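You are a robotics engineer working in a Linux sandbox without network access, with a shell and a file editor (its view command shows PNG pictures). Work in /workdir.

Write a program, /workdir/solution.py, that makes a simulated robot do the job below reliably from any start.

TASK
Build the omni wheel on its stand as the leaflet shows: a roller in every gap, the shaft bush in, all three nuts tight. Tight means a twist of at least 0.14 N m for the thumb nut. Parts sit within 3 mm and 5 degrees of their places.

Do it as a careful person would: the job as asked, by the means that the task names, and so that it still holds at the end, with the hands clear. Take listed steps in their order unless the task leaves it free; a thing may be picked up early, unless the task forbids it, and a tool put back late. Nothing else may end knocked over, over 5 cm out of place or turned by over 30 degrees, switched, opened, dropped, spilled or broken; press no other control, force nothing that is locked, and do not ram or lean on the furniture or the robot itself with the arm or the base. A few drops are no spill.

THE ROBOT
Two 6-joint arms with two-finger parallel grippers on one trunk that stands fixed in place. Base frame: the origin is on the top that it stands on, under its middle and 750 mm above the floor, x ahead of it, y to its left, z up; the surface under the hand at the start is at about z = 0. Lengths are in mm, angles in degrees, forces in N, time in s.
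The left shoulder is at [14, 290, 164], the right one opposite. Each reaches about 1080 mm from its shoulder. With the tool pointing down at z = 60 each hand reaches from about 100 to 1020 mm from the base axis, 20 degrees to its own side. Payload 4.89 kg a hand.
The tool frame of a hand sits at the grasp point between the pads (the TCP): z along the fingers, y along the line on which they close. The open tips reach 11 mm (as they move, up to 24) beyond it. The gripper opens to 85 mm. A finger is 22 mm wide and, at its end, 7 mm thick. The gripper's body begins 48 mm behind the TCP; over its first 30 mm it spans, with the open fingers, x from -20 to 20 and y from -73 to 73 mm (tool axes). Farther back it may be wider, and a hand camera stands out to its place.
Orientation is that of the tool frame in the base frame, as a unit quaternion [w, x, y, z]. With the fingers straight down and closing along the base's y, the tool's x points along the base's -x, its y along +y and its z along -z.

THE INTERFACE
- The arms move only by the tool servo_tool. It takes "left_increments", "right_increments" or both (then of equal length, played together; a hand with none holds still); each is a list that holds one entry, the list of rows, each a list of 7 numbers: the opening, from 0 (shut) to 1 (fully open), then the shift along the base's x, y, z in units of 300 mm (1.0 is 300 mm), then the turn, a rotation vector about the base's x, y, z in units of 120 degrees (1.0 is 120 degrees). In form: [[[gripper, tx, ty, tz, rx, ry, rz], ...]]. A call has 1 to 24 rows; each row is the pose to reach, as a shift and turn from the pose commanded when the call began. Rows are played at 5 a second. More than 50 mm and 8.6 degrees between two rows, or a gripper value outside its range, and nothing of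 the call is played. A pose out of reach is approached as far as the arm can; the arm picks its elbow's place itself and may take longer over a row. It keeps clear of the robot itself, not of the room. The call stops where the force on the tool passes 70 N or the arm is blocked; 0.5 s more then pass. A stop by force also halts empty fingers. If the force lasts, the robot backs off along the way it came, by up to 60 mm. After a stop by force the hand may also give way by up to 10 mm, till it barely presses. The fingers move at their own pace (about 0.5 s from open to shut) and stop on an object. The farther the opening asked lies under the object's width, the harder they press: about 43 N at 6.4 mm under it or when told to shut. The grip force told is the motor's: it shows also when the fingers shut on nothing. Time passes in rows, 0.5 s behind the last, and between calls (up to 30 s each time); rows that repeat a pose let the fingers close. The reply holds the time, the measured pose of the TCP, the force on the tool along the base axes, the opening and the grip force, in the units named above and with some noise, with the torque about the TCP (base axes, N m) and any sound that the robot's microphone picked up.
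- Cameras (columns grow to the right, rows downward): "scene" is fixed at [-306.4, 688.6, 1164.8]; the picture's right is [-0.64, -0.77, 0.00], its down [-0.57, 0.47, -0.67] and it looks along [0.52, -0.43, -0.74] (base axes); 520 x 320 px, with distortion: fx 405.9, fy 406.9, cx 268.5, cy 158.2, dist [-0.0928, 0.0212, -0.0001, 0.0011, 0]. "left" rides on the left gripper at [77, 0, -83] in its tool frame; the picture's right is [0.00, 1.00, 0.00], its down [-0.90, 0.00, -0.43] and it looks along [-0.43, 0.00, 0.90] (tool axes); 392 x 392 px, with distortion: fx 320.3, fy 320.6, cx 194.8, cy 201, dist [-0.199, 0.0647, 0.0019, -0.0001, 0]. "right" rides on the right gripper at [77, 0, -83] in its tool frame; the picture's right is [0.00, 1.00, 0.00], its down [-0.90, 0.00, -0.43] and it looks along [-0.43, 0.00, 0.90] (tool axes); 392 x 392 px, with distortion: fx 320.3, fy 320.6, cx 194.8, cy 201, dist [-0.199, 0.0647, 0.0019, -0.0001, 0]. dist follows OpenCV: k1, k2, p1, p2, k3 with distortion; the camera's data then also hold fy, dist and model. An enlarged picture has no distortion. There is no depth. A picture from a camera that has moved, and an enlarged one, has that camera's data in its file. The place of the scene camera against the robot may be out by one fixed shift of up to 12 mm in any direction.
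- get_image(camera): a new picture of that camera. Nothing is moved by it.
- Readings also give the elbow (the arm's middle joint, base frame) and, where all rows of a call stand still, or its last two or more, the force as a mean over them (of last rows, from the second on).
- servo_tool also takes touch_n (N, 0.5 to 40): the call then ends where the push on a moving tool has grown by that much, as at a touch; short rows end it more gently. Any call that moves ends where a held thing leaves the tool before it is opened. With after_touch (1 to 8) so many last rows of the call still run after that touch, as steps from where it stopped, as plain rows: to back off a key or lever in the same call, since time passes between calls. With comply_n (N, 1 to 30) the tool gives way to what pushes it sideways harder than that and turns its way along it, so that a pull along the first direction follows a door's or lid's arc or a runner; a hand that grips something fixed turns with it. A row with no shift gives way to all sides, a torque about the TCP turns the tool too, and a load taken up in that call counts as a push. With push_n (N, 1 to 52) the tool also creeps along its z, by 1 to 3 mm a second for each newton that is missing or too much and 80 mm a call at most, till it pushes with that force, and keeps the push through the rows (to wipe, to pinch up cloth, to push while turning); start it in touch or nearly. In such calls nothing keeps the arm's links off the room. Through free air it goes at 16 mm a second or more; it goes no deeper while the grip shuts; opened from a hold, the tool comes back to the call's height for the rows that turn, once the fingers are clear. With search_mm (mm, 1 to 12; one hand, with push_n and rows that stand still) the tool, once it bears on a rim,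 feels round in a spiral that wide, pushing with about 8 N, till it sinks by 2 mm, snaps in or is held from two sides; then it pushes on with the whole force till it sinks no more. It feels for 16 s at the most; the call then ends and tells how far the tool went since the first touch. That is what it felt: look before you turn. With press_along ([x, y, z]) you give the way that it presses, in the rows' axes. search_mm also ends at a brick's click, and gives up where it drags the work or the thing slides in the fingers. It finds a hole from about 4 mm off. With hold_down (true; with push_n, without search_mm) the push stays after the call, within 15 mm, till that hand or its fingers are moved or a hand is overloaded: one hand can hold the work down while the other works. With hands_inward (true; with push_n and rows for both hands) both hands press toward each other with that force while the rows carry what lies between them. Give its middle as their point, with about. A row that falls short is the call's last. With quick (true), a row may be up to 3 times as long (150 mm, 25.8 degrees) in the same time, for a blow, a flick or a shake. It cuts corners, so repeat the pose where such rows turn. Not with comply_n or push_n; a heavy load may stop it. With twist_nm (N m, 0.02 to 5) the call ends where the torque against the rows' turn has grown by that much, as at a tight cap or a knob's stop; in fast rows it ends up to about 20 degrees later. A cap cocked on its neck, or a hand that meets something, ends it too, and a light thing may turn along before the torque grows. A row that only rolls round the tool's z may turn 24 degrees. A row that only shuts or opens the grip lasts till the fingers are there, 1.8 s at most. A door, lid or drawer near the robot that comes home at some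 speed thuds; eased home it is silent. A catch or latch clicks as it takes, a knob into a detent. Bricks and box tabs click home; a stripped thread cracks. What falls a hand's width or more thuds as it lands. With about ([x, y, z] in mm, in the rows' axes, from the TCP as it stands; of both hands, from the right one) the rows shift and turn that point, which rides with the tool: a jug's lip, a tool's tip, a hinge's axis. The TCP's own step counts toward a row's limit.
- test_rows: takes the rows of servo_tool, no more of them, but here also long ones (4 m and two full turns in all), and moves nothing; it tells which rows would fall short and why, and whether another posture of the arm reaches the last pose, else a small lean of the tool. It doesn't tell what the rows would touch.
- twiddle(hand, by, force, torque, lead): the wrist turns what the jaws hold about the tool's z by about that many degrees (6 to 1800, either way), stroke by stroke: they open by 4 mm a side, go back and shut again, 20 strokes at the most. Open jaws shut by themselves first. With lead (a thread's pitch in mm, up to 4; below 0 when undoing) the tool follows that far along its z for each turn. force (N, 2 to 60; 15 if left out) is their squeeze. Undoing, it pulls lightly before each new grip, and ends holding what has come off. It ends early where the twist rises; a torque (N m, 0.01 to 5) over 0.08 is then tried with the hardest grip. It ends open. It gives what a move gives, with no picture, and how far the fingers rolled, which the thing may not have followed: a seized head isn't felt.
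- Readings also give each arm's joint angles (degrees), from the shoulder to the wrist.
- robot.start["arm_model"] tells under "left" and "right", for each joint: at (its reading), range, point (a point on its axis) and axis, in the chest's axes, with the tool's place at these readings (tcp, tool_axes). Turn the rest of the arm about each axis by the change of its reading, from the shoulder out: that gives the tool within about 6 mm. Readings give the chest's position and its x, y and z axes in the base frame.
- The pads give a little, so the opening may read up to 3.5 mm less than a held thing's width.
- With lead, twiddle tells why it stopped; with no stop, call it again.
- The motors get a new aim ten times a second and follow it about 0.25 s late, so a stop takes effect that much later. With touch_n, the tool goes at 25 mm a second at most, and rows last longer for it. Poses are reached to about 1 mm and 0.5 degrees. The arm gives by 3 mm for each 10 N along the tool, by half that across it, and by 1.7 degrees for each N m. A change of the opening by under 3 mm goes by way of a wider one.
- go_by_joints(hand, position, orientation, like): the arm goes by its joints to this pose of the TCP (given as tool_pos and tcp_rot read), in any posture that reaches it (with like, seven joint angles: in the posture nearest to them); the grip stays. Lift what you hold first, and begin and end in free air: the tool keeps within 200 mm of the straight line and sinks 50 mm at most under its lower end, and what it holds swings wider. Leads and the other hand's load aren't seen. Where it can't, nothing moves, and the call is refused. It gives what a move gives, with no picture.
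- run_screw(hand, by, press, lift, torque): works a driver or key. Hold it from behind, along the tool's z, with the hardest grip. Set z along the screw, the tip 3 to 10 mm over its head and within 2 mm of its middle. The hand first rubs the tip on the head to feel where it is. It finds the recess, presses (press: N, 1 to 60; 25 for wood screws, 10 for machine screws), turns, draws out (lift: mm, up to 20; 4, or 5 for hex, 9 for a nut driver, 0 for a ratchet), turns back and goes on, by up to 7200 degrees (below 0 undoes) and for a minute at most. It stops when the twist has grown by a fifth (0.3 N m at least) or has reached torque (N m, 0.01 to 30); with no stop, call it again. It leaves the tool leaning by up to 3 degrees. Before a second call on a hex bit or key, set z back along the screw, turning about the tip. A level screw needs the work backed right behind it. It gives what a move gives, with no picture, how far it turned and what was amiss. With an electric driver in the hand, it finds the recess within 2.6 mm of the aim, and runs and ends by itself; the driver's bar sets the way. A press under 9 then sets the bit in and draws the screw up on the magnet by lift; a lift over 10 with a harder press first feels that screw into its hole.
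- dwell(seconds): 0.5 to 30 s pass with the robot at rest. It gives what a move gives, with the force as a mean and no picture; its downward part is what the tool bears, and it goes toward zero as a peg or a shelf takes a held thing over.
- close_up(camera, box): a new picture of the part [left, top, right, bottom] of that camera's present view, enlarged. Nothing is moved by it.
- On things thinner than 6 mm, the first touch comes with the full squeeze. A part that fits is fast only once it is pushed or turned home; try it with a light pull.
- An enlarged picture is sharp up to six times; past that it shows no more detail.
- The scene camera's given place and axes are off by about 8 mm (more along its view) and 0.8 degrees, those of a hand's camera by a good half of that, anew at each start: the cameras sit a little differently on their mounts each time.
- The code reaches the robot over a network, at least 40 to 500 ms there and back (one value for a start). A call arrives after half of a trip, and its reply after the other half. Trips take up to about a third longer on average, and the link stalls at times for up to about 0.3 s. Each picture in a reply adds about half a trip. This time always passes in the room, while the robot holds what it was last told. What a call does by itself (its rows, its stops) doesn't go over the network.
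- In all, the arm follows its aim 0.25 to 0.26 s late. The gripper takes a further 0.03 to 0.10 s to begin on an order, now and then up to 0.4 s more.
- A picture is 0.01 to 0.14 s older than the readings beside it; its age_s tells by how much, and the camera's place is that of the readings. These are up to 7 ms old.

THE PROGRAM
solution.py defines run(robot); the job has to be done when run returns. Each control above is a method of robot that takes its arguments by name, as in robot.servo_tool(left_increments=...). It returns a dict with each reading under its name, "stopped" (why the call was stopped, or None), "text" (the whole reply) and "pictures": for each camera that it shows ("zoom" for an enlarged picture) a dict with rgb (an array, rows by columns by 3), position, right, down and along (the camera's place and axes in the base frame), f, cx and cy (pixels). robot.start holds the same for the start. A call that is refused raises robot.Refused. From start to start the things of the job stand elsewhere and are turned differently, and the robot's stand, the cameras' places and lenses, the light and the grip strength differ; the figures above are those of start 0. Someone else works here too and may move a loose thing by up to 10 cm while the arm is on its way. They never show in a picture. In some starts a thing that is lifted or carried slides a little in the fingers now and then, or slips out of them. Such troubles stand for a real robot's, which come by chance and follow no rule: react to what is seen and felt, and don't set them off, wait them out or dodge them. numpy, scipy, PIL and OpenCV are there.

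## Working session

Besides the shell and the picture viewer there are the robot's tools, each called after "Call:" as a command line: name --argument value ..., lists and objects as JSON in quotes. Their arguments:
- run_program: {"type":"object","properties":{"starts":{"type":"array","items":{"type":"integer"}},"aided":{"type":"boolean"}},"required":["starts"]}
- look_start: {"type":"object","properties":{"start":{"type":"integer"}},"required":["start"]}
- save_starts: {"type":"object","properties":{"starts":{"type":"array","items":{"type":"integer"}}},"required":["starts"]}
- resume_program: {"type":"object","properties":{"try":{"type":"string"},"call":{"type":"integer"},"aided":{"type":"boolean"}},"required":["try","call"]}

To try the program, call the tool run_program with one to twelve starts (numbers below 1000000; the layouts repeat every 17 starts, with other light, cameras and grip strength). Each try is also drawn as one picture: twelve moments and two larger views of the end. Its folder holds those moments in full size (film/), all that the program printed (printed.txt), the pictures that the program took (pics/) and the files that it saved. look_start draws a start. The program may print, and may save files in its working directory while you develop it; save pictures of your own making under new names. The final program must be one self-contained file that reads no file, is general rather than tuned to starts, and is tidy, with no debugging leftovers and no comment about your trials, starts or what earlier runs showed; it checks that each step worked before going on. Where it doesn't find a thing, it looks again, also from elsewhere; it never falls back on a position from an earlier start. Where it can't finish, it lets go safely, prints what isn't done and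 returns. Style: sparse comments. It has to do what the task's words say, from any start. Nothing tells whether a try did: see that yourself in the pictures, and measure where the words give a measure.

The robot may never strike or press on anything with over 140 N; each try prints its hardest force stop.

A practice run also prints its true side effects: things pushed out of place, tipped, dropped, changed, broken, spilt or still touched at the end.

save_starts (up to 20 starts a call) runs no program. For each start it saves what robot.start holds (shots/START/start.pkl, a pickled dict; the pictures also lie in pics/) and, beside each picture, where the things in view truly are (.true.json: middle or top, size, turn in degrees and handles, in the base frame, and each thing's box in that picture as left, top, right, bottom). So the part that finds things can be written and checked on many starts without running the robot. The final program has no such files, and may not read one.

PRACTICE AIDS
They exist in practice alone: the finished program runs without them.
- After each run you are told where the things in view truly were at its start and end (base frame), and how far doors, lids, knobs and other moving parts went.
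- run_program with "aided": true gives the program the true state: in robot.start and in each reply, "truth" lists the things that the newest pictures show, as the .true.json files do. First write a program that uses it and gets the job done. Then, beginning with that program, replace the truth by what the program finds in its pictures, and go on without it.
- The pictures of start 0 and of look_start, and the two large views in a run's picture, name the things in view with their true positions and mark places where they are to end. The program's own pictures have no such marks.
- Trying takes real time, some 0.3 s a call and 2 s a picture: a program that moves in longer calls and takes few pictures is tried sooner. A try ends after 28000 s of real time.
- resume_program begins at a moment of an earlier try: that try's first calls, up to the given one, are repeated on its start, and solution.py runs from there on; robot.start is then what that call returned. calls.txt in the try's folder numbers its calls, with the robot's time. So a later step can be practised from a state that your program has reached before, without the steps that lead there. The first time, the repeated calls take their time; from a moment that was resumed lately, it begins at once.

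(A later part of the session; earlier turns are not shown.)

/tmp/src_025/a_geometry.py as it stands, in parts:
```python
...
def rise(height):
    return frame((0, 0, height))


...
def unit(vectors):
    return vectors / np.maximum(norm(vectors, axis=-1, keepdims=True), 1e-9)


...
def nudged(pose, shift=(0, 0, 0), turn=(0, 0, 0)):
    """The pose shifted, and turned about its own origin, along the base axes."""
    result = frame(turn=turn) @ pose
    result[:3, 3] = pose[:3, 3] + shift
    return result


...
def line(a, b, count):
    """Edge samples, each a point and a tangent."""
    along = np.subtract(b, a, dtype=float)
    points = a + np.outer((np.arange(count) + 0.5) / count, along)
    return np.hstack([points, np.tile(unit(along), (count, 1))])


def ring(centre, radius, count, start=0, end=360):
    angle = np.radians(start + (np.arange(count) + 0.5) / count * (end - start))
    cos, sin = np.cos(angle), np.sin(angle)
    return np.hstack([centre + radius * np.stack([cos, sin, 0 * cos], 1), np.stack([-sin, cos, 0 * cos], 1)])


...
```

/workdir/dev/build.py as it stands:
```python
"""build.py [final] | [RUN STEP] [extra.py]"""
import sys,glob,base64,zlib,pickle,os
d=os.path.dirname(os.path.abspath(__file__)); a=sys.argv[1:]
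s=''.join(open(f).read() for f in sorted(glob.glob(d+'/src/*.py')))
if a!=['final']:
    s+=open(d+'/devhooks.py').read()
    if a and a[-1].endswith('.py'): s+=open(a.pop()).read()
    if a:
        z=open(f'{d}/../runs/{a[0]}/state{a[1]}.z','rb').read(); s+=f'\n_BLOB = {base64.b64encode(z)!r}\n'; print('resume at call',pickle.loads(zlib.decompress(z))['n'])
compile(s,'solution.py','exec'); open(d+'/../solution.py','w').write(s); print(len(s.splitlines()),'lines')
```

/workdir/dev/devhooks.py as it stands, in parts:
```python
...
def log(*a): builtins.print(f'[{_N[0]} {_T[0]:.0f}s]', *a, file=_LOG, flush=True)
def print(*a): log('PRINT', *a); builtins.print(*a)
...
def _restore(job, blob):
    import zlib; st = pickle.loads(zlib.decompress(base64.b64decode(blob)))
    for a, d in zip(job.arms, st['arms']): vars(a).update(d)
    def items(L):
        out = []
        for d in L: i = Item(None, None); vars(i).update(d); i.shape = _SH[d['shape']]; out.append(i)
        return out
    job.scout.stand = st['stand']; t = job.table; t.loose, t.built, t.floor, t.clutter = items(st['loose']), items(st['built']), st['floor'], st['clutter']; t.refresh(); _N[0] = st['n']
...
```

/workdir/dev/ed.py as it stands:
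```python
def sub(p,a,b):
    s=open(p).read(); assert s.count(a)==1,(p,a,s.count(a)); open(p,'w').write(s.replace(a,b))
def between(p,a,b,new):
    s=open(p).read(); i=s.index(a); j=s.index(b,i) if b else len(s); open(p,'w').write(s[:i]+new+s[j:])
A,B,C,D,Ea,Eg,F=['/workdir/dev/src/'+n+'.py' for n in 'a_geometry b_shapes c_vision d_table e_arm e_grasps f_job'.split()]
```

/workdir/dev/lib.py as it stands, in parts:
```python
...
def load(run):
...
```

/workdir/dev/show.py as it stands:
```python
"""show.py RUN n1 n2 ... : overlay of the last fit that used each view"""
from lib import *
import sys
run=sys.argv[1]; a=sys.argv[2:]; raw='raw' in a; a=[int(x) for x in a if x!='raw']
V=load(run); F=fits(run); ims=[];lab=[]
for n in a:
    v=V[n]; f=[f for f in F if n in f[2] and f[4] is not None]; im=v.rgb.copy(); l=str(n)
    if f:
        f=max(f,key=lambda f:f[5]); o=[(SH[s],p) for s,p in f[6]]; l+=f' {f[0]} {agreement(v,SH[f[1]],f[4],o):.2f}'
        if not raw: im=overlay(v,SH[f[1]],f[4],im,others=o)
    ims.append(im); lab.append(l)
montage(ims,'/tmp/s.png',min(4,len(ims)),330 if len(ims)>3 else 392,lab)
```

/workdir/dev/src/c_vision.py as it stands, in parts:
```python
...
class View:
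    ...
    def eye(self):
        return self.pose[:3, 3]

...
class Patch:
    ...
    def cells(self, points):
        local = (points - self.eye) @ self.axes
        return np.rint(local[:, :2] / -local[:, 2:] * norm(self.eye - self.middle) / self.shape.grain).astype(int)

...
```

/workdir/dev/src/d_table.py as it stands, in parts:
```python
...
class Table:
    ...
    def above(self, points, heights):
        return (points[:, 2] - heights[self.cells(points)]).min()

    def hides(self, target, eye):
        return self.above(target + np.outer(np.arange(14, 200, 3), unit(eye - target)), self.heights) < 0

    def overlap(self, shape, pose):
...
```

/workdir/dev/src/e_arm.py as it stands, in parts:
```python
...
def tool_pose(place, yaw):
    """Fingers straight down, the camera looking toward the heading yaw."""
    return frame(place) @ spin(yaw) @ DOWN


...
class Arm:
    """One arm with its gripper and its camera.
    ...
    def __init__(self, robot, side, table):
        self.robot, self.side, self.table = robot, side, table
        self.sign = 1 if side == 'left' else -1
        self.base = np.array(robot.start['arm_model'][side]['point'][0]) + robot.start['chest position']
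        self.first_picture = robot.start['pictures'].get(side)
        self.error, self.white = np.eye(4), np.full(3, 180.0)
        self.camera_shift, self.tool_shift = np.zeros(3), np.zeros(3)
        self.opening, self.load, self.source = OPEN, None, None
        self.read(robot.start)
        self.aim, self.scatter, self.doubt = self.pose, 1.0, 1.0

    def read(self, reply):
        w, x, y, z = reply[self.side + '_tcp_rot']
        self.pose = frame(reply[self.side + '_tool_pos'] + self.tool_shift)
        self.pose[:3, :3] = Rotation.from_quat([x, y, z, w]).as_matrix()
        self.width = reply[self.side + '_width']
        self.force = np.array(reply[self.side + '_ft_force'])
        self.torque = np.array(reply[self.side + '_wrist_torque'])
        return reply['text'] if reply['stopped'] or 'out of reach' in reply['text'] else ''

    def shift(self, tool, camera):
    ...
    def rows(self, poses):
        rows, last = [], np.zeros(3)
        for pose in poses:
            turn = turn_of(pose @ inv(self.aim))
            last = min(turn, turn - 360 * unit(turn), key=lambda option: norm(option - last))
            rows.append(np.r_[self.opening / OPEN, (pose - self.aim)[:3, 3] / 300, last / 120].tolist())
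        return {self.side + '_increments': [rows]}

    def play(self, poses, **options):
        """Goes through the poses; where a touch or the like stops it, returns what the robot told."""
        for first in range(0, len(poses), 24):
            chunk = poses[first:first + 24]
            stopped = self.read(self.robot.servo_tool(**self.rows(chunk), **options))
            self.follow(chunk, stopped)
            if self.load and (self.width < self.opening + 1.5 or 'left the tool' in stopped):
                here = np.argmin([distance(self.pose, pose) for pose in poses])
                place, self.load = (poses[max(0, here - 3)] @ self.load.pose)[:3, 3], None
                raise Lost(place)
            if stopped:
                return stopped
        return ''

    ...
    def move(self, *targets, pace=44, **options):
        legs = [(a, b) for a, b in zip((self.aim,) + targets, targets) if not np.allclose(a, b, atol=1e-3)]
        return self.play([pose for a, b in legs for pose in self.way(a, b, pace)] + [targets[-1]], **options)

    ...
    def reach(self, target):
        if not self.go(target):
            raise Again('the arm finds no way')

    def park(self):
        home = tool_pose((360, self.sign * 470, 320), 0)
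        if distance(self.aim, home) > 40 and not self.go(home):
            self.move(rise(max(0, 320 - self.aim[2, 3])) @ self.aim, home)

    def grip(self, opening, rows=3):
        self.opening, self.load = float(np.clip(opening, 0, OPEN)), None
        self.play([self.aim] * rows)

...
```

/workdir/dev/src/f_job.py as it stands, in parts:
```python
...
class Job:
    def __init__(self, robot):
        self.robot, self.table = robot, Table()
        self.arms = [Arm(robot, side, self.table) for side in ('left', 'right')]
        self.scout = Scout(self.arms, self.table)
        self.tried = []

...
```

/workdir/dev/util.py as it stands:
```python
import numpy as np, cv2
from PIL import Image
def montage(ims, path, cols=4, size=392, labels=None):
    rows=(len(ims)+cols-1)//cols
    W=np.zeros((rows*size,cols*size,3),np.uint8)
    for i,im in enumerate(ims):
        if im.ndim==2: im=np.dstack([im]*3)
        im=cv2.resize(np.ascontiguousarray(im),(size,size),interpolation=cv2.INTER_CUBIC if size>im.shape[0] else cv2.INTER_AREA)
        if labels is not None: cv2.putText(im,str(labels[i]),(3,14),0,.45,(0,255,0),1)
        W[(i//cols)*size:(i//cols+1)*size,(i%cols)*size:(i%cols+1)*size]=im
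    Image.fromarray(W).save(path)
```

```bash
cd /workdir/dev && python3 - <<'E'
from lib import *
V=load('026_start69')
rd=lambda p: cv2.imread(p)[...,::-1].copy()
ims=[rd('../runs/026_start69/pics/000_left.png'),rd('../runs/025_start52/pics/000_left.png'),rd('../runs/026_start67/pics/000_left.png')]
sc=rd('../runs/026_start69/pics/000_scene.png'); ims.append(cv2.resize(sc,(392,392)))
K=sorted(V); ims+=[V[k].rgb for k in (K[2],K[3],32,36)]
montage(ims,'/tmp/s.png',4,330,['69 first','52 first','67 first','69 scene','ov','ov','32','36'])
E
cat ../runs/026_start69/pics/000_left.json | head -c 600
```

```text
{"position": [482.0, 35.9, 335.3], "right": [0.0003, 1.0, 0.0021], "down": [0.903, -0.0012, 0.4298], "along": [0.4298, 0.0017, -0.903], "f": 320.3, "cx": 194.8, "cy": 201.0, "fy": 320.6, "dist": [-0.199, 0.0647, 0.0019, -0.0001, 0], "model": "radial", "age_s": 0.035}
```

View /tmp/s.png

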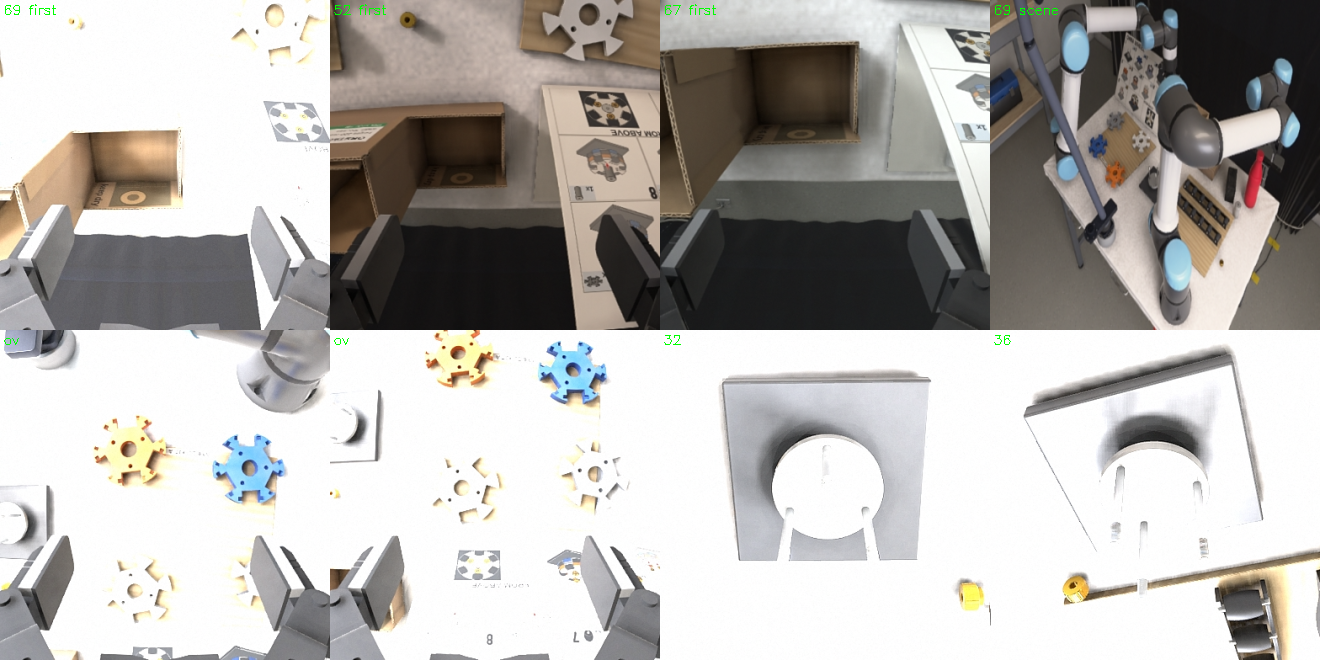

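Call:
save_starts --starts '[1000,1001,1002,1003,1004,1005,1006,1007,1008,1009,1010,1011,1012,1013,1014,1015,1016,1017,1018,1019]'

```text
shots/1000: start.pkl, pics/000_scene.true.json, pics/000_right.true.json, pics/000_left.true.json
shots/1001: start.pkl, pics/000_scene.true.json, pics/000_right.true.json, pics/000_left.true.json
shots/1002: start.pkl, pics/000_scene.true.json, pics/000_right.true.json, pics/000_left.true.json
shots/1003: start.pkl, pics/000_scene.true.json, pics/000_right.true.json, pics/000_left.true.json
shots/1004: start.pkl, pics/000_scene.true.json, pics/000_right.true.json, pics/000_left.true.json
shots/1005: start.pkl, pics/000_scene.true.json, pics/000_right.true.json, pics/000_left.true.json
shots/1006: start.pkl, pics/000_scene.true.json, pics/000_right.true.json, pics/000_left.true.json
shots/1007: start.pkl, pics/000_scene.true.json, pics/000_right.true.json, pics/000_left.true.json
shots/1008: start.pkl, pics/000_scene.true.json, pics/000_right.true.json, pics/000_left.true.json
shots/1009: start.pkl, pics/000_scene.true.json, pics/000_right.true.json, pics/000_left.true.json
shots/1010: start.pkl, pics/000_scene.true.json, pics/000_right.true.json, pics/000_left.true.json
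shots/1011: start.pkl, pics/000_scene.true.json, pics/000_right.true.json, pics/000_left.true.json
shots/1012: start.pkl, pics/000_scene.true.json, pics/000_right.true.json, pics/000_left.true.json
shots/1013: start.pkl, pics/000_scene.true.json, pics/000_right.true.json, pics/000_left.true.json
shots/1014: start.pkl, pics/000_scene.true.json, pics/000_right.true.json, pics/000_left.true.json
shots/1015: start.pkl, pics/000_scene.true.json, pics/000_right.true.json, pics/000_left.true.json
shots/1016: start.pkl, pics/000_scene.true.json, pics/000_right.true.json, pics/000_left.true.json
shots/1017: start.pkl, pics/000_scene.true.json, pics/000_right.true.json, pics/000_left.true.json
shots/1018: start.pkl, pics/000_scene.true.json, pics/000_right.true.json, pics/000_left.true.json
shots/1019: start.pkl, pics/000_scene.true.json, pics/000_right.true.json, pics/000_left.true.json
```

```bash
cd /workdir/dev; python3 show.py 026_start73 342 345 365 369; grep -E "calibrate|check_seated (blue|grey|orange|white)" ../runs/026_start73/log.txt | cut -c1-200; awk '/=== STEP 10/,/=== STEP 12/' ../runs/026_start73/log.txt | tail -26 | grep -v test_rows | cut -c1-230 | sed 's/stopped in row/row/; s/(right hand): the force on the tool changed by as much as was asked; the commanded pose now//'
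```

```text
[55 78s] calibrate left [330.74  -0.57  33.37] tilt 0.1 ax 105 yaw -0.5 [ 7.05  4.96 -2.09] [ 0.08 -0.28  0.47] [ 0.43 -0.18 -0.57]
[81 115s] calibrate right [330.14  -0.99  34.67] tilt 0.2 ax 134 yaw 0.2 [-2.15  1.6  -2.35] [ 0.34 -0.4  -0.39] [ 0.14 -0.67  0.25]
[108 194s]   fit check_seated blue carrier [105, 108] [330.51  -0.62  49.66] tilt 0.2 ax 105 yaw -0.2 d [ 0.07  0.16 -0.34] [-0.2 -0.  -0.1] score 0.75
[320 487s]   fit check_seated grey cover [317, 320] [330.69  -0.95  60.27] tilt 0.3 ax -86 yaw -0.5 d [ 0.25 -0.17  0.27] [ 0.3  0.  -0.3] score 0.65
[345 524s]   fit check_seated orange carrier [342, 345] [330.08  -0.33  75.81] tilt 0.8 ax -171 yaw -0.4 d [-0.36  0.45 -0.19] [ 0.1 -0.8 -0.2] score 0.69
[660 947s]   fit check_seated white cover [657, 660] [330.59  -0.1   86.32] tilt 0.3 ax -115 yaw -0.3 d [0.15 0.68 0.32] [ 0.2 -0.1 -0.1] score 0.66
[411 613s]   fit pick roller [411] [ 450.14 -306.89   21.61] tilt 90.3 ax -180 yaw -11.1 d [-0.08  0.07  0.04] [-0.1 -0.3 -0.4] score 0.83
[414 618s]   grip 21.0 -> 30.0 [ 449.64 -307.76   50.68] err [-0.44 -0.79  1.8 ] F [-1.1 -0.3  2.6]
[418 625s]   fit measure_load roller [418] [378.8   -0.69 102.33] tilt 89.7 ax -91 yaw -91.3 d [ 0.17 -0.13  0.08] [-0.  0.  0.] score 0.86
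[420 628s]       < servo_tool {'touch_n': 6} row 6  l | STOP [379.4, -1.9, 113.5] [0.2, -0.3, -0.9] 30.0
[422 630s]   fit measure_load roller [422] [379.48  -3.26  96.82] tilt 89.7 ax -91 yaw -90.9 d [-0.02  0.   -0.01] [-0.  0.  0.] score 0.85
[424 634s]       < servo_tool {'touch_n': 6} row 9  l | STOP [380.2, -1.7, 106.4] [0.1, 0.6, 0.0] 30.0
[426 636s]   fit measure_load roller [426] [381.12  -1.92  97.85] tilt 89.6 ax -91 yaw -89.4 d [ 0.02 -0.    0.01] [-0.  0.  0.] score 0.86
[428 640s]       < servo_tool {'touch_n': 6} row 9  l | STOP [381.8, 0.7, 106.1] [0.2, 0.2, 1.0] 30.0
[430 641s]   fit measure_load roller [430] [381.91   1.    96.74] tilt 89.6 ax -91 yaw -90.6 d [ 0. -0.  0.] [-0.  0.  0.] score 0.85
[432 645s]       < servo_tool {'touch_n': 6} row 8  l | STOP [381.4, 1.5, 105.6] [0.0, -2.6, -0.5] 30.0
[434 647s]   fit measure_load roller [434] [380.08   1.81  97.19] tilt 89.9 ax -91 yaw -57.6 d [-0.02 -0.23 -0.01] [ 0. -0. -0.] score 0.81
[436 651s]       < servo_tool {'touch_n': 6} row 9  l | STOP [380.8, 0.9, 106.0] [-0.7, 0.6, 0.0] 30.0
[438 653s]   fit measure_load roller [438] [380.48   1.56  97.89] tilt 89.9 ax -91 yaw -49.1 d [-0.01  0.04 -0.  ] [ 0. -0. -0.] score 0.86
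[441 658s]   grip 37.0 -> 36.9 [381.14  -1.26 101.98] err [ 1.29  0.29 -0.02] F [1.1 0.4 0.3]
[446 663s]   fit check_seated roller [443, 446] [380.    -1.22  73.09] tilt 90.0 ax -91 yaw -117.2 d [-0.08 -0.52  0.09] [-0.   0.  -0.1] score 0.80
[446 663s] === STEP 11 roller real 762
[452 669s]   examine right roller [ 449.6 -254.6   22. ] 10 [449, 452] -> [ 450.9  -254.28   21.96] tilt 89.8 ax 180 yaw 93.1 score 0.78
[453 669s]   plan seat pick [ 0. -0. 90.] put [ 0.  0. 60.] [-27.15   0.    -0.  ]
[456 675s]   fit pick roller [456] [ 450.36 -253.19   21.95] tilt 91.2 ax -179 yaw 2.0 d [-0.54  1.09 -0.01] [ 0.  -1.2  1.2] score 0.77
[459 680s]   grip 21.0 -> 29.9 [ 451.04 -253.76   49.28] err [ 0.61 -0.5   0.13] F [ 0.2 -0.7 -0.6]
[463 687s]   fit measure_load roller [463] [357.16  42.41 100.83] tilt 90.2 ax 150 yaw -68.9 d [ 0.45 -0.37 -0.03] [-0. -0.  0.] score 0.92
[465 690s]       < servo_tool {'touch_n': 6} row 7  l | STOP [356.2, 43.3, 110.1] [0.3, -0.5, -0.3] 29.9
[467 692s]   fit measure_load roller [467] [355.76  42.52  98.56] tilt 90.0 ax 150 yaw 43.7 d [ 0.04 -0.02  0.  ] [-0. -0.  0.] score 0.73
[470 698s]   grip 36.9 -> 36.7 [356.04  41.64 102.28] err [ 0.75 -0.62  1.69] F [ 0.3 -0.1  0.8]
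[475 702s]   fit check_seated roller [472, 475] [356.02  42.43  72.77] tilt 89.7 ax -31 yaw -35.0 d [ 0.61 -0.35 -0.23] [-0.2 -0.3 -0.1] score 0.85
[475 702s] === STEP 12 roller real 780
```

View /tmp/s.png

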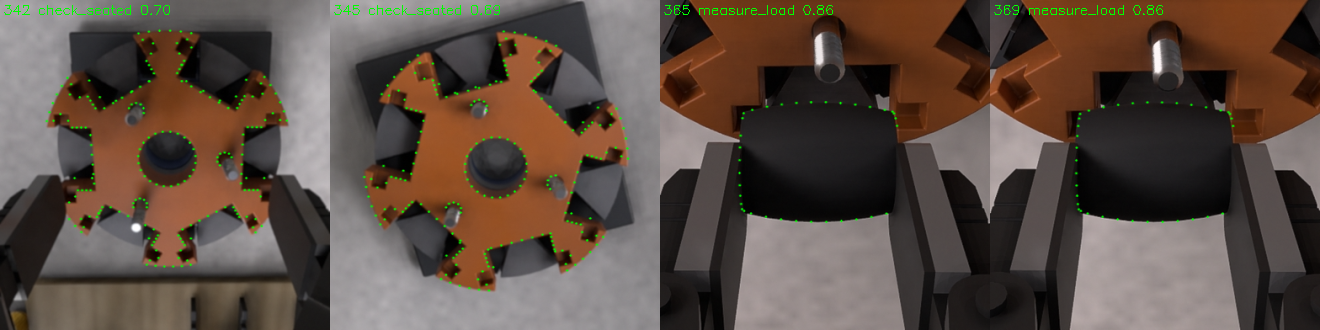

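```bash
cd /workdir/dev; sed -n 364,372p ../runs/026_start73/calls.txt | cut -c1-260; ls *.py | tr '\n' ' '; cat > t22.py <<'E'
import glob,cv2,numpy as np
for h in ('left','right'):
    L=sorted((round(np.percentile(cv2.imread(p),90)),round(float((cv2.imread(p).min(2)>250).mean()),2),p.split('/')[2]) for p in glob.glob(f'../shots/*/pics/000_{h}.png'))
    print(h,len(L),L[:4],L[-6:])
E
python3 t22.py
```

```text
364 553.4 s servo_tool
365 553.7 s close_up
366 555.0 s servo_tool
367 556.8 s servo_tool
368 558.2 s servo_tool
369 558.5 s close_up
370 559.8 s servo_tool
371 561.7 s servo_tool
372 563.0 s servo_tool
ba0.py base0.py build.py core0.py devhooks.py ed.py geo1.py lib.py ortho0.py show.py t1.py t10.py t11.py t12.py t13.py t14.py t15.py t2.py t20.py t21.py t3.py t4.py t5.py t6.py t7.py t8.py t9.py util.py x1.py x2.py x3.py x4.py x5.py x6.py x7.py x8.py left 37 [(135, 0.0, '1006'), (139, 0.0, '6'), (140, 0.0, '1014'), (143, 0.0, '1008')] [(183, 0.0, '1013'), (183, 0.0, '1017'), (187, 0.0, '4'), (194, 0.0, '1005'), (206, 0.0, '1004'), (242, 0.0, '1016')]
right 37 [(141, 0.0, '1008'), (153, 0.0, '7'), (154, 0.0, '1000'), (159, 0.0, '1010')] [(207, 0.0, '5'), (208, 0.0, '1012'), (215, 0.0, '1'), (215, 0.0, '12'), (227, 0.0, '1016'), (231, 0.0, '1005')]
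```

Call:
save_starts --starts '[1020,1021,1022,1023,1024,1025,1026,1027,1028,1029,1030,1031,1032,1033,1034,1035,1036,1037,1038,1039]'

```text
shots/1020: start.pkl, pics/000_scene.true.json, pics/000_right.true.json, pics/000_left.true.json
shots/1021: start.pkl, pics/000_scene.true.json, pics/000_right.true.json, pics/000_left.true.json
shots/1022: start.pkl, pics/000_scene.true.json, pics/000_right.true.json, pics/000_left.true.json
shots/1023: start.pkl, pics/000_scene.true.json, pics/000_right.true.json, pics/000_left.true.json
shots/1024: start.pkl, pics/000_scene.true.json, pics/000_right.true.json, pics/000_left.true.json
shots/1025: start.pkl, pics/000_scene.true.json, pics/000_right.true.json, pics/000_left.true.json
shots/1026: start.pkl, pics/000_scene.true.json, pics/000_right.true.json, pics/000_left.true.json
shots/1027: start.pkl, pics/000_scene.true.json, pics/000_right.true.json, pics/000_left.true.json
shots/1028: start.pkl, pics/000_scene.true.json, pics/000_right.true.json, pics/000_left.true.json
shots/1029: start.pkl, pics/000_scene.true.json, pics/000_right.true.json, pics/000_left.true.json
shots/1030: start.pkl, pics/000_scene.true.json, pics/000_right.true.json, pics/000_left.true.json
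shots/1031: start.pkl, pics/000_scene.true.json, pics/000_right.true.json, pics/000_left.true.json
shots/1032: start.pkl, pics/000_scene.true.json, pics/000_right.true.json, pics/000_left.true.json
start 1033: the simulator could not run this start; take another
shots/1034: start.pkl, pics/000_scene.true.json, pics/000_right.true.json, pics/000_left.true.json
shots/1035: start.pkl, pics/000_scene.true.json, pics/000_right.true.json, pics/000_left.true.json
shots/1036: start.pkl, pics/000_scene.true.json, pics/000_right.true.json, pics/000_left.true.json
shots/1037: start.pkl, pics/000_scene.true.json, pics/000_right.true.json, pics/000_left.true.json
shots/1038: start.pkl, pics/000_scene.true.json, pics/000_right.true.json, pics/000_left.true.json
shots/1039: start.pkl, pics/000_scene.true.json, pics/000_right.true.json, pics/000_left.true.json
```

Call:
save_starts --starts '[69,1041,1042,1043,1044,1045,1046,1047,1048,1049,1050,1051,1052,1053,1054,1055,1056,1057,1058,1059]'

```text
shots/69: start.pkl, pics/000_scene.true.json, pics/000_right.true.json, pics/000_left.true.json
shots/1041: start.pkl, pics/000_scene.true.json, pics/000_right.true.json, pics/000_left.true.json
shots/1042: start.pkl, pics/000_scene.true.json, pics/000_right.true.json, pics/000_left.true.json
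shots/1043: start.pkl, pics/000_scene.true.json, pics/000_right.true.json, pics/000_left.true.json
shots/1044: start.pkl, pics/000_scene.true.json, pics/000_right.true.json, pics/000_left.true.json
shots/1045: start.pkl, pics/000_scene.true.json, pics/000_right.true.json, pics/000_left.true.json
shots/1046: start.pkl, pics/000_scene.true.json, pics/000_right.true.json, pics/000_left.true.json
shots/1047: start.pkl, pics/000_scene.true.json, pics/000_right.true.json, pics/000_left.true.json
shots/1048: start.pkl, pics/000_scene.true.json, pics/000_right.true.json, pics/000_left.true.json
shots/1049: start.pkl, pics/000_scene.true.json, pics/000_right.true.json, pics/000_left.true.json
shots/1050: start.pkl, pics/000_scene.true.json, pics/000_right.true.json, pics/000_left.true.json
shots/1051: start.pkl, pics/000_scene.true.json, pics/000_right.true.json, pics/000_left.true.json
shots/1052: start.pkl, pics/000_scene.true.json, pics/000_right.true.json, pics/000_left.true.json
shots/1053: start.pkl, pics/000_scene.true.json, pics/000_right.true.json, pics/000_left.true.json
shots/1054: start.pkl, pics/000_scene.true.json, pics/000_right.true.json, pics/000_left.true.json
shots/1055: start.pkl, pics/000_scene.true.json, pics/000_right.true.json, pics/000_left.true.json
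shots/1056: start.pkl, pics/000_scene.true.json, pics/000_right.true.json, pics/000_left.true.json
shots/1057: start.pkl, pics/000_scene.true.json, pics/000_right.true.json, pics/000_left.true.json
shots/1058: start.pkl, pics/000_scene.true.json, pics/000_right.true.json, pics/000_left.true.json
shots/1059: start.pkl, pics/000_scene.true.json, pics/000_right.true.json, pics/000_left.true.json
```

```bash
cd /workdir/dev; python3 t22.py
```

```text
left 76 [(132, 0.0, '1024'), (135, 0.0, '1006'), (139, 0.0, '6'), (140, 0.0, '1014')] [(198, 0.0, '1047'), (204, 0.0, '1041'), (206, 0.0, '1004'), (209, 0.0, '1032'), (242, 0.0, '1016'), (255, 0.55, '69')]
right 76 [(141, 0.0, '1008'), (153, 0.0, '7'), (154, 0.0, '1000'), (158, 0.0, '1030')] [(231, 0.0, '1005'), (231, 0.0, '1026'), (233, 0.0, '1058'), (238, 0.0, '1022'), (238, 0.0, '1041'), (239, 0.0, '1034')]
```

```bash
cd /workdir/dev; cat > x9.py <<'E'
def _exp(job):
    _restore(job, _BLOB)
    arm = job.arms[1]; job.arms[0].park()
    def follow(s, poses, stopped):
        end = poses[-1]
        if "row's line" in stopped:
            t = unit((end - s.aim)[:3, 3]); end = nudged(end, t * (t @ (s.pose - end)[:3, 3]))
        elif stopped: log('RESET', stopped[:200]); end = s.pose
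        s.aim = end
    T = tool_pose((380, 0, 190), 0)
    arm.reach(T); arm.grip(30)
    Arm.follow = follow
    out = []
    def rec(tag): out.append((tag, _T[0], (arm.pose - arm.aim)[:3, 3]))
    for k in range(40):
        arm.move(rise(-4) @ T); rec('a')
        arm.move(rise(-12) @ T, pace=3, touch_n=6); rec('b')
        arm.move(T, pace=14); rec('c')
    for k in range(120):
        arm.play([rise(-1.5 * (k % 2)) @ T]); rec('one')
    for k in range(40):
        arm.play([arm.aim]); rec('still')
    for k in range(120):
        arm.play([rise(-0.3 * (k % 2)) @ T]); rec('tiny')
    for k in range(60):
        arm.move(rise(-4 * (k % 2)) @ T, pace=1, touch_n=6); rec('slow')
    pickle.dump(out, open('err.pkl', 'wb'))
Job.build = _exp
E
python3 build.py 026_start73 10 x9.py
```

```text
resume at call 345
1775 lines
```

Call:
resume_program --try "026_start73" --call 345

```text
start 73: the program ran to its end; ended at 1102 s after 468 calls; force stops 0; side effects: none; picture: runs/030_start73/film.png
truly, at the start (base frame, mm): roller carrier middle [264.0, 429.0, 16.0], turned -97.0 degrees; rubber roller middle [450.0, -150.0, 22.0], turned -90.0 degrees; rubber roller middle [450.0, -202.0, 22.0], turned -90.0 degrees; rubber roller middle [450.0, -254.0, 22.0], turned -90.0 degrees; rubber roller middle [450.0, -306.0, 22.0], turned -90.0 degrees; rubber roller middle [450.0, -358.0, 22.0], turned -90.0 degrees; rubber roller middle [450.0, -410.0, 22.0], turned -90.0 degrees; carrier cover middle [435.0, 380.0, 13.0], turned -97.0 degrees; roller carrier middle [205.0, 202.0, 16.0], turned -32.0 degrees; rubber roller middle [365.0, -150.0, 22.0], turned -90.0 degrees; rubber roller middle [365.0, -202.0, 22.0], turned -90.0 degrees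; rubber roller middle [365.0, -254.0, 22.0], turned -90.0 degrees; rubber roller middle [365.0, -306.0, 22.0], turned -90.0 degrees; rubber roller middle [365.0, -358.0, 22.0], turned -90.0 degrees; rubber roller middle [365.0, -410.0, 22.0], turned -90.0 degrees; carrier cover middle [437.0, 224.0, 13.0], turned -57.0 degrees
truly, at the end (base frame, mm): roller carrier middle [329.0, 0.0, 42.0], turned 150.0 degrees; rubber roller middle [450.0, -149.0, 22.0], turned -90.0 degrees; rubber roller middle [450.0, -201.0, 22.0], turned -90.0 degrees; rubber roller middle [450.0, -253.0, 22.0], turned -90.0 degrees; rubber roller middle [450.0, -305.0, 22.0], turned -90.0 degrees; rubber roller middle [330.0, 50.0, 47.0], turned 90.0 degrees; rubber roller middle [373.0, 25.0, 47.0], turned 30.0 degrees; carrier cover middle [330.0, -1.0, 55.0], turned 150.0 degrees; roller carrier middle [330.0, 1.0, 68.0], turned -90.0 degrees; rubber roller middle [286.0, -25.0, 47.0], turned -150.0 degrees; rubber roller middle [365.0, -201.0, 22.0], turned -90.0 degrees; rubber roller middle [329.0, -50.0, 47.0], turned -90.0 degrees; rubber roller middle [365.0, -305.0, 22.0], turned -90.0 degrees; rubber roller middle [373.0, -24.0, 47.0], turned -30.0 degrees; rubber roller middle [286.0, 25.0, 47.0], turned -30.0 degrees; carrier cover middle [437.0, 224.0, 13.0], turned -57.0 degrees
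The wheel is built.
```

```bash
cd /workdir/dev; tail -3 ../runs/030_start73/log.txt | cut -c1-200; python3 - <<'E'
import pickle,numpy as np,cv2
np.set_printoptions(precision=2,suppress=True,linewidth=200)
o=pickle.load(open('../runs/030_start73/err.pkl','rb')); E=np.array([e for _,_,e in o]); tag=np.array([t for t,_,_ in o])
for t in ('a','b','c','one','still','tiny','slow'):
    i=np.where(tag==t)[0][1:]; print(t,'mean',E[i].mean(0),'sd',E[i].std(0),'step sd',(E[i]-E[i-1]).std(0),'lag3',(E[i[3:]]-E[i[3:]-3]).std(0))
im=np.full((480,1400,3),255,'u1')
for k in range(3):
    y0=80+160*k
    for d in (-1,0,1): cv2.line(im,(0,y0+30*d),(1400,y0+30*d),(200,200,200))
    cv2.polylines(im,[np.c_[np.arange(len(E))*3,y0-30*E[:,k]].astype('i4')],False,(200,0,0),1,cv2.LINE_AA)
for x in (120,240,280,400): cv2.line(im,(3*x,0),(3*x,480),(0,0,200))
cv2.imwrite('/tmp/s.png',im)
E
```

```text
[351 539s]   grip 30.0 -> 29.7 [378.94  -2.06 186.98] err [-1.05 -2.04 -2.98] F [0.5 0.7 0.2]
[811 1098s] PRINT The wheel is built.
[813 1102s] END real 428
a mean [-2.07 -2.59 -1.19] sd [0.53 0.71 0.59] step sd [0.37 0.43 0.57] lag3 [0.67 0.82 0.82]
b mean [-1.98 -2.73 -1.16] sd [0.52 0.66 0.56] step sd [0.58 0.61 0.64] lag3 [0.7  0.86 0.78]
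c mean [-1.98 -2.62 -1.26] sd [0.66 0.66 0.6 ] step sd [0.54 0.65 0.64] lag3 [0.81 0.79 0.77]
one mean [-1.98 -2.73 -1.29] sd [0.47 0.52 0.59] step sd [0.46 0.47 0.46] lag3 [0.63 0.63 0.6 ]
still mean [-1.76 -2.26 -1.22] sd [0. 0. 0.] step sd [0. 0. 0.] lag3 [0. 0. 0.]
tiny mean [-2.01 -2.72 -1.25] sd [0.55 0.45 0.51] step sd [0.43 0.4  0.54] lag3 [0.65 0.52 0.62]
slow mean [-1.93 -2.73 -1.38] sd [0.52 0.47 0.53] step sd [0.68 0.66 0.72] lag3 [0.76 0.64 0.71]
```

View /tmp/s.png

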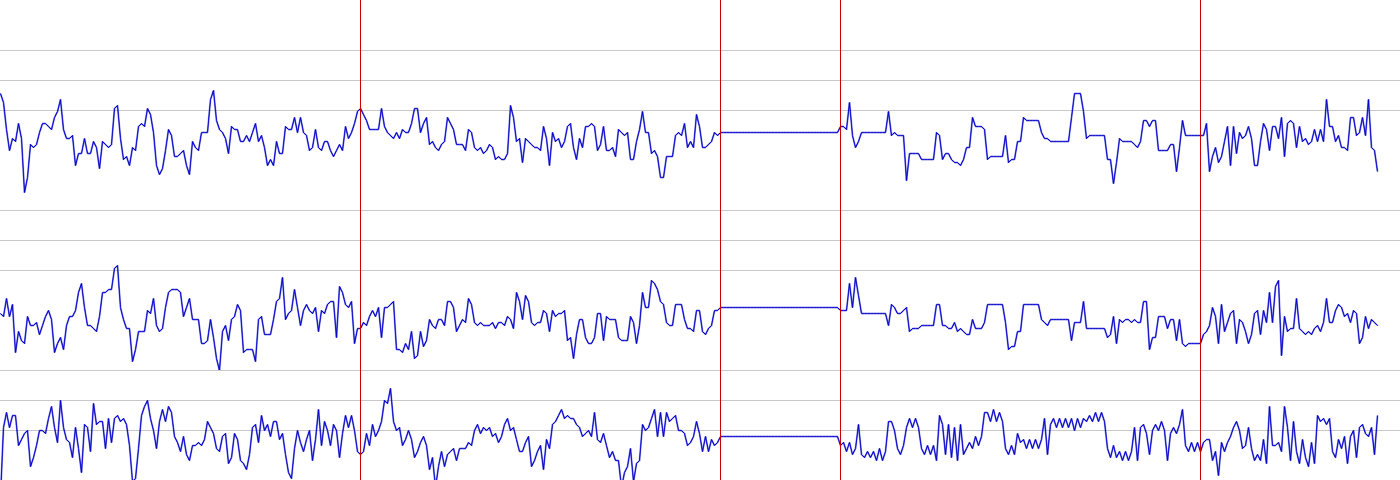

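```bash
cd /workdir/dev; python3 - <<'E'
from lib import *
for run in ('026_start73','026_start74','026_start72'):
  for k in (2,3,7,8,9,10,11,16,17,18):
    st=pickle.loads(zlib.decompress(open(f'../runs/{run}/state{k}.z','rb').read())); a=st['arms'][1]
    print(run[-2:],k,(a['pose']-a['aim'])[:3,3],a['aim'][:3,3],f"doubt {a['doubt']:.2f} scatter {a['scatter']:.1f}")
E
awk '/=== STEP 8/,/=== STEP 11/' ../runs/026_start73/log.txt | grep -E "   <|MISS|STEP" | head -8 | cut -c1-260; for s in 60 66 67 72 73 74; do for k in 2 10 17; do awk "/=== STEP $k /,/=== STEP $((k+1)) /" ../runs/026_start$s/log.txt | grep -m1 " grip " | grep -o "err \[[^]]*\]" | tr '\n' ' '; done; echo; done
```

```text
73 2 [ 1.27 -1.95  2.64] [ 360.47 -470.51  319.65] doubt 0.19 scatter 7.9
73 3 [ 0.92 -0.24  0.57] [403.32  40.88 146.12] doubt 0.10 scatter 1.5
73 7 [-0.14 -0.29  0.38] [330.48 -16.87 146.1 ] doubt 0.09 scatter 1.4
73 8 [-0.41  0.23 -0.28] [402.85 -42.79 146.06] doubt 0.09 scatter 1.5
73 9 [-2.23 -2.83 -1.4 ] [ 359.98 -470.03  319.98] doubt 0.09 scatter 8.3
73 10 [-2.23 -2.83 -1.4 ] [ 359.98 -470.03  319.98] doubt 0.09 scatter 8.3
73 11 [-0.1   1.04  0.67] [413.84  -1.   172.12] doubt 0.09 scatter 1.5
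73 16 [ 2.17  0.44 -1.13] [338.27 -14.4  172.01] doubt 0.09 scatter 1.5
73 17 [ 0.92 -0.06 -0.5 ] [ 360.02 -470.    319.99] doubt 0.09 scatter 3.6
73 18 [-0.13  1.23 -0.32] [354.37  23.11 178.8 ] doubt 0.09 scatter 1.4
74 2 [-0.78  2.83  0.1 ] [ 359.99 -469.43  319.56] doubt 0.19 scatter 7.9
74 3 [1.54 1.41 0.54] [402.67  -7.21 146.12] doubt 0.11 scatter 1.5
74 7 [-0.48  0.35  1.67] [330.09 -65.45 146.19] doubt 0.09 scatter 1.4
74 8 [-1.8   0.08  0.17] [402.5  -91.08 146.09] doubt 0.09 scatter 1.5
74 9 [ 1.   -0.89  1.04] [ 360.01 -470.01  320.01] doubt 0.09 scatter 8.2
74 10 [ 1.   -0.89  1.04] [ 360.01 -470.01  320.01] doubt 0.09 scatter 8.2
74 11 [ 0.19 -1.34  0.83] [413.71 -49.56 172.13] doubt 0.09 scatter 1.5
74 16 [ 0.32 -0.37  0.26] [337.99 -63.72 172.09] doubt 0.09 scatter 1.5
74 17 [ 0.4  -1.36  0.44] [ 360.01 -470.04  320.01] doubt 0.09 scatter 3.2
74 18 [-0.33  0.03 -0.53] [359.04 -32.62 178.79] doubt 0.09 scatter 1.4
72 2 [ 0.1  -0.59  0.39] [ 360.13 -470.14  319.75] doubt 0.19 scatter 9.0
72 3 [-1.18 -1.34  0.06] [402.81  -8.38 146.08] doubt 0.11 scatter 1.5
72 7 [-1.67  0.35  0.15] [330.   -66.17 146.09] doubt 0.09 scatter 1.4
72 8 [-0.58  0.05  0.15] [402.61 -92.07 146.09] doubt 0.09 scatter 1.5
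72 9 [-0.86 -1.01  0.04] [ 359.99 -470.01  320.  ] doubt 0.09 scatter 8.2
72 10 [-0.86 -1.01  0.04] [ 359.99 -470.01  320.  ] doubt 0.09 scatter 8.2
72 11 [-0.4   0.27  0.53] [413.93 -50.79 172.11] doubt 0.09 scatter 1.5
72 16 [ 0.09 -0.29 -0.6 ] [338.14 -64.24 172.04] doubt 0.09 scatter 1.5
72 17 [-1.53  0.56 -0.64] [ 359.96 -469.98  319.98] doubt 0.09 scatter 3.1
72 18 [-0.4   0.02 -0.73] [359.53 -33.34 178.77] doubt 0.09 scatter 1.4
[293 446s] === STEP 8 grey cover real 617
[314 481s]       < servo_tool {'touch_n': 6} stopped in row 18 (left hand): the force on the tool changed by as much as was asked; the commanded pose now l | STOP [331.1, -1.6, 74.5] [-0.4, -0.4, -0.8] 72.5
[320 487s] === STEP 9 orange carrier real 641
[345 524s] === STEP 10 roller real 668
[367 557s]       < servo_tool {'touch_n': 6} stopped in row 5 (right hand): the force on the tool changed by as much as was asked; the commanded pose now l | STOP [380.7, -3.0, 112.3] [1.7, -0.2, 1.3] 30.2
[371 562s]       < servo_tool {'touch_n': 6} stopped in row 5 (right hand): the force on the tool changed by as much as was asked; the commanded pose now l | STOP [381.7, -3.0, 111.9] [0.1, 0.8, 2.7] 30.2
[375 567s]       < servo_tool {'touch_n': 6} stopped in row 6 (right hand): the force on the tool changed by as much as was asked; the commanded pose now l | STOP [383.2, -2.3, 111.1] [0.4, 0.4, 0.6] 30.2
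[379 572s]       < servo_tool {'touch_n': 6} stopped in row 8 (right hand): the force on the tool changed by as much as was asked; the commanded pose now l | STOP [380.5, -0.5, 104.4] [-0.4, -1.1, 0.1] 30.2
err [0.31 0.18 0.21] err [0.87 0.48 0.12] err [ 0.72 -0.51  1.03] 
err [ 0.24 -0.45 -0.39] err [-0.46 -0.22  0.38] err [-0.22 -0.31  0.31] 
err [ 0.1  -0.79 -0.57] err [0.23 0.36 0.36] err [-0.52 -0.01  0.07] 
err [-0.48 -0.29  0.67] err [-0.72 -0.61  0.43] err [ 0.04 -0.42  0.91] 
err [ 0.38 -1.96  1.18] err [-1.26 -1.92 -0.9 ] err [ 0.35 -1.22  0.19] 
err [ 0.34 -0.33 -0.06] err [ 0.25 -0.35  0.51] err [ 0.83 -1.08  0.92] 
```

```bash
cd /workdir/dev; python3 - <<'E'
from lib import *
import re
for d in sorted(glob.glob('../runs/02[56]_*')):
  L=open(d+'/log.txt').read()
  for k,back in ((2,1),(10,8),(17,16)):
    if not os.path.exists(f'{d}/state{k+1}.z'): continue
    st=pickle.loads(zlib.decompress(open(f'{d}/state{k}.z','rb').read())); a=st['arms'][1]; e=(a['pose']-a['aim'])[:3,3]
    if norm(e)<2.2: continue
    seg=L[L.index(f'STEP {back} '):L.index(f'STEP {k} ')]; nxt=L[L.index(f'STEP {k} '):]
    g=np.mean([np.array(m.split(),float) for m in re.findall(r'err \[([^]]*)\]',nxt)[:2]],0)
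    print(d[-11:],k,'left stops',seg.count('(left hand)'),e,g,'share',round(g@e/(e@e),2))
E
```

```text
025_start53 2 left stops 0 [-1.66 -0.39 -2.25] [0.53 0.   0.11] share -0.14
025_start62 2 left stops 0 [-1.86  1.37 -0.49] [0.12 0.09 0.54] share -0.07
026_start62 2 left stops 1 [-1.17 -1.07  2.83] [-0.58  0.    1.12] share 0.37
026_start63 2 left stops 1 [ 0.78 -1.66  1.56] [ 0.31 -0.89  0.93] share 0.54
026_start67 10 left stops 0 [ 0.83  0.53 -2.22] [0.22 0.48 0.27] share -0.03
026_start73 2 left stops 1 [ 1.27 -1.95  2.64] [ 0.68 -1.19  0.48] share 0.36
026_start73 10 left stops 1 [-2.23 -2.83 -1.4 ] [-0.69 -1.71 -0.45] share 0.47
026_start74 2 left stops 0 [-0.78  2.83  0.1 ] [ 0.49 -0.25 -0.23] share -0.13
```

```bash
cd /workdir/dev; awk '/=== STEP 18/,0' ../runs/026_start70/log.txt | grep examine | cut -c1-170; python3 show.py 026_start70 565 568 571 574
```

```text
[562 903s]   examine right nut [343.8 -45.    6. ] 10 [559, 562] -> [345.24 -44.07   8.13] tilt 2.6 ax 71 yaw 59.8 score 0.40
[568 910s]   examine right nut [343.8 -45.   20. ] 45 [565, 568] -> [344.5  -44.29   8.51] tilt 1.1 ax 115 yaw 119.5 score 0.77
[574 918s]   examine right nut [344.5 -44.3   8.5] 10 [571, 574] -> [345.26 -44.41   7.32] tilt 1.8 ax -100 yaw -0.0 score 0.44
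```

View /tmp/s.png

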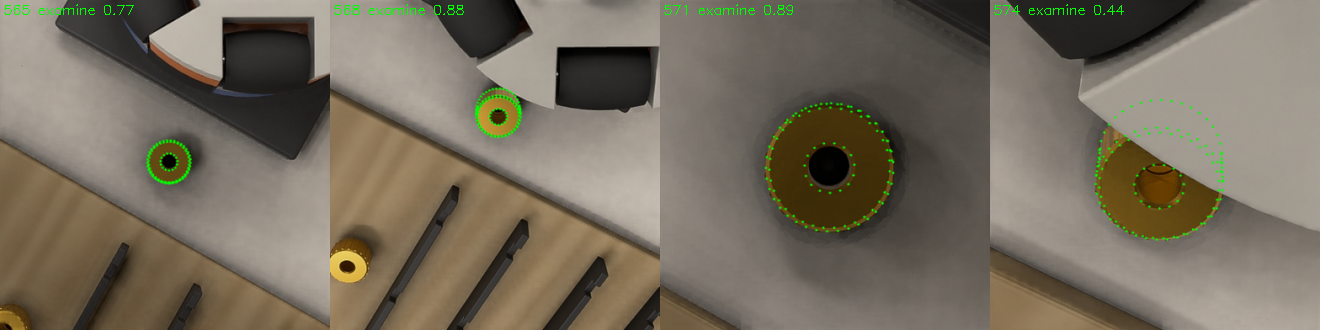

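```bash
cd /workdir/dev; python3 - <<'E'
from ed import *
sub(D,'''        return self.above(target + np.outer(np.arange(14, 200, 3), unit(eye - target)), self.heights) < 0
''','''        """How much of the place round the target is hidden from the eye."""
        starts = target + np.vstack([np.zeros((2, 3)), ring((0, 0, 0), 11, 6)[:, :3]])
        rays = starts[:, None] + np.outer(np.arange(14, 200, 3), unit(eye - target))
        return (rays[..., 2] < self.heights[self.cells(rays)]).any(1).mean()
''')
sub(Ea,'''            self.follow(chunk, stopped)
''','''            self.follow(chunk, stopped)
            if stopped.startswith('stopped'):
                self.other.aim = self.other.pose
''')
sub(Ea,'''        return reply['text'] if reply['stopped'] or 'out of reach' in reply['text'] else ''
''','''        return reply['text'] if reply['stopped'] or 'out of reach' in reply['text'] else ''
''')
sub(Ea,'''            stopped = self.read(self.robot.servo_tool(**self.rows(chunk), **options))
            self.follow(chunk, stopped)
            if stopped.startswith('stopped'):
                self.other.aim = self.other.pose
''','''            reply = self.robot.servo_tool(**self.rows(chunk), **options)
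            stopped = self.read(reply)
            self.follow(chunk, stopped)
            if reply['stopped']:  # the resting arm, too, is now commanded to be where it is
                self.other.aim, self.other.doubt = self.other.pose, 0.5
''')
sub(Ea,"self.robot, self.side, self.table = robot, side, table\n","self.robot, self.side, self.table, self.other = robot, side, table, None\n")
sub(F,'''        self.arms = [Arm(robot, side, self.table) for side in ('left', 'right')]
''','''        self.arms = left, right = [Arm(robot, side, self.table) for side in ('left', 'right')]
        left.other, right.other = right, left
''')
E
cat > t23.py <<'E'
from lib import *
V=load('026_start69'); K=sorted(V)
v=V[K[2]]; w=V[K[3]]
montage([cv2.resize(x.rgb,None,fx=2,fy=2,interpolation=cv2.INTER_CUBIC) for x in (v,w)],'/tmp/s.png',2,700,['',''])
print(np.percentile(V[K[0]].rgb[300:340,10:40].reshape(-1,3),50,axis=0), np.percentile(V[K[6]].rgb[300:340,10:40].reshape(-1,3),50,axis=0))
E
python3 t23.py
```

```text
[152. 153. 159.] [45. 45. 46.]
```

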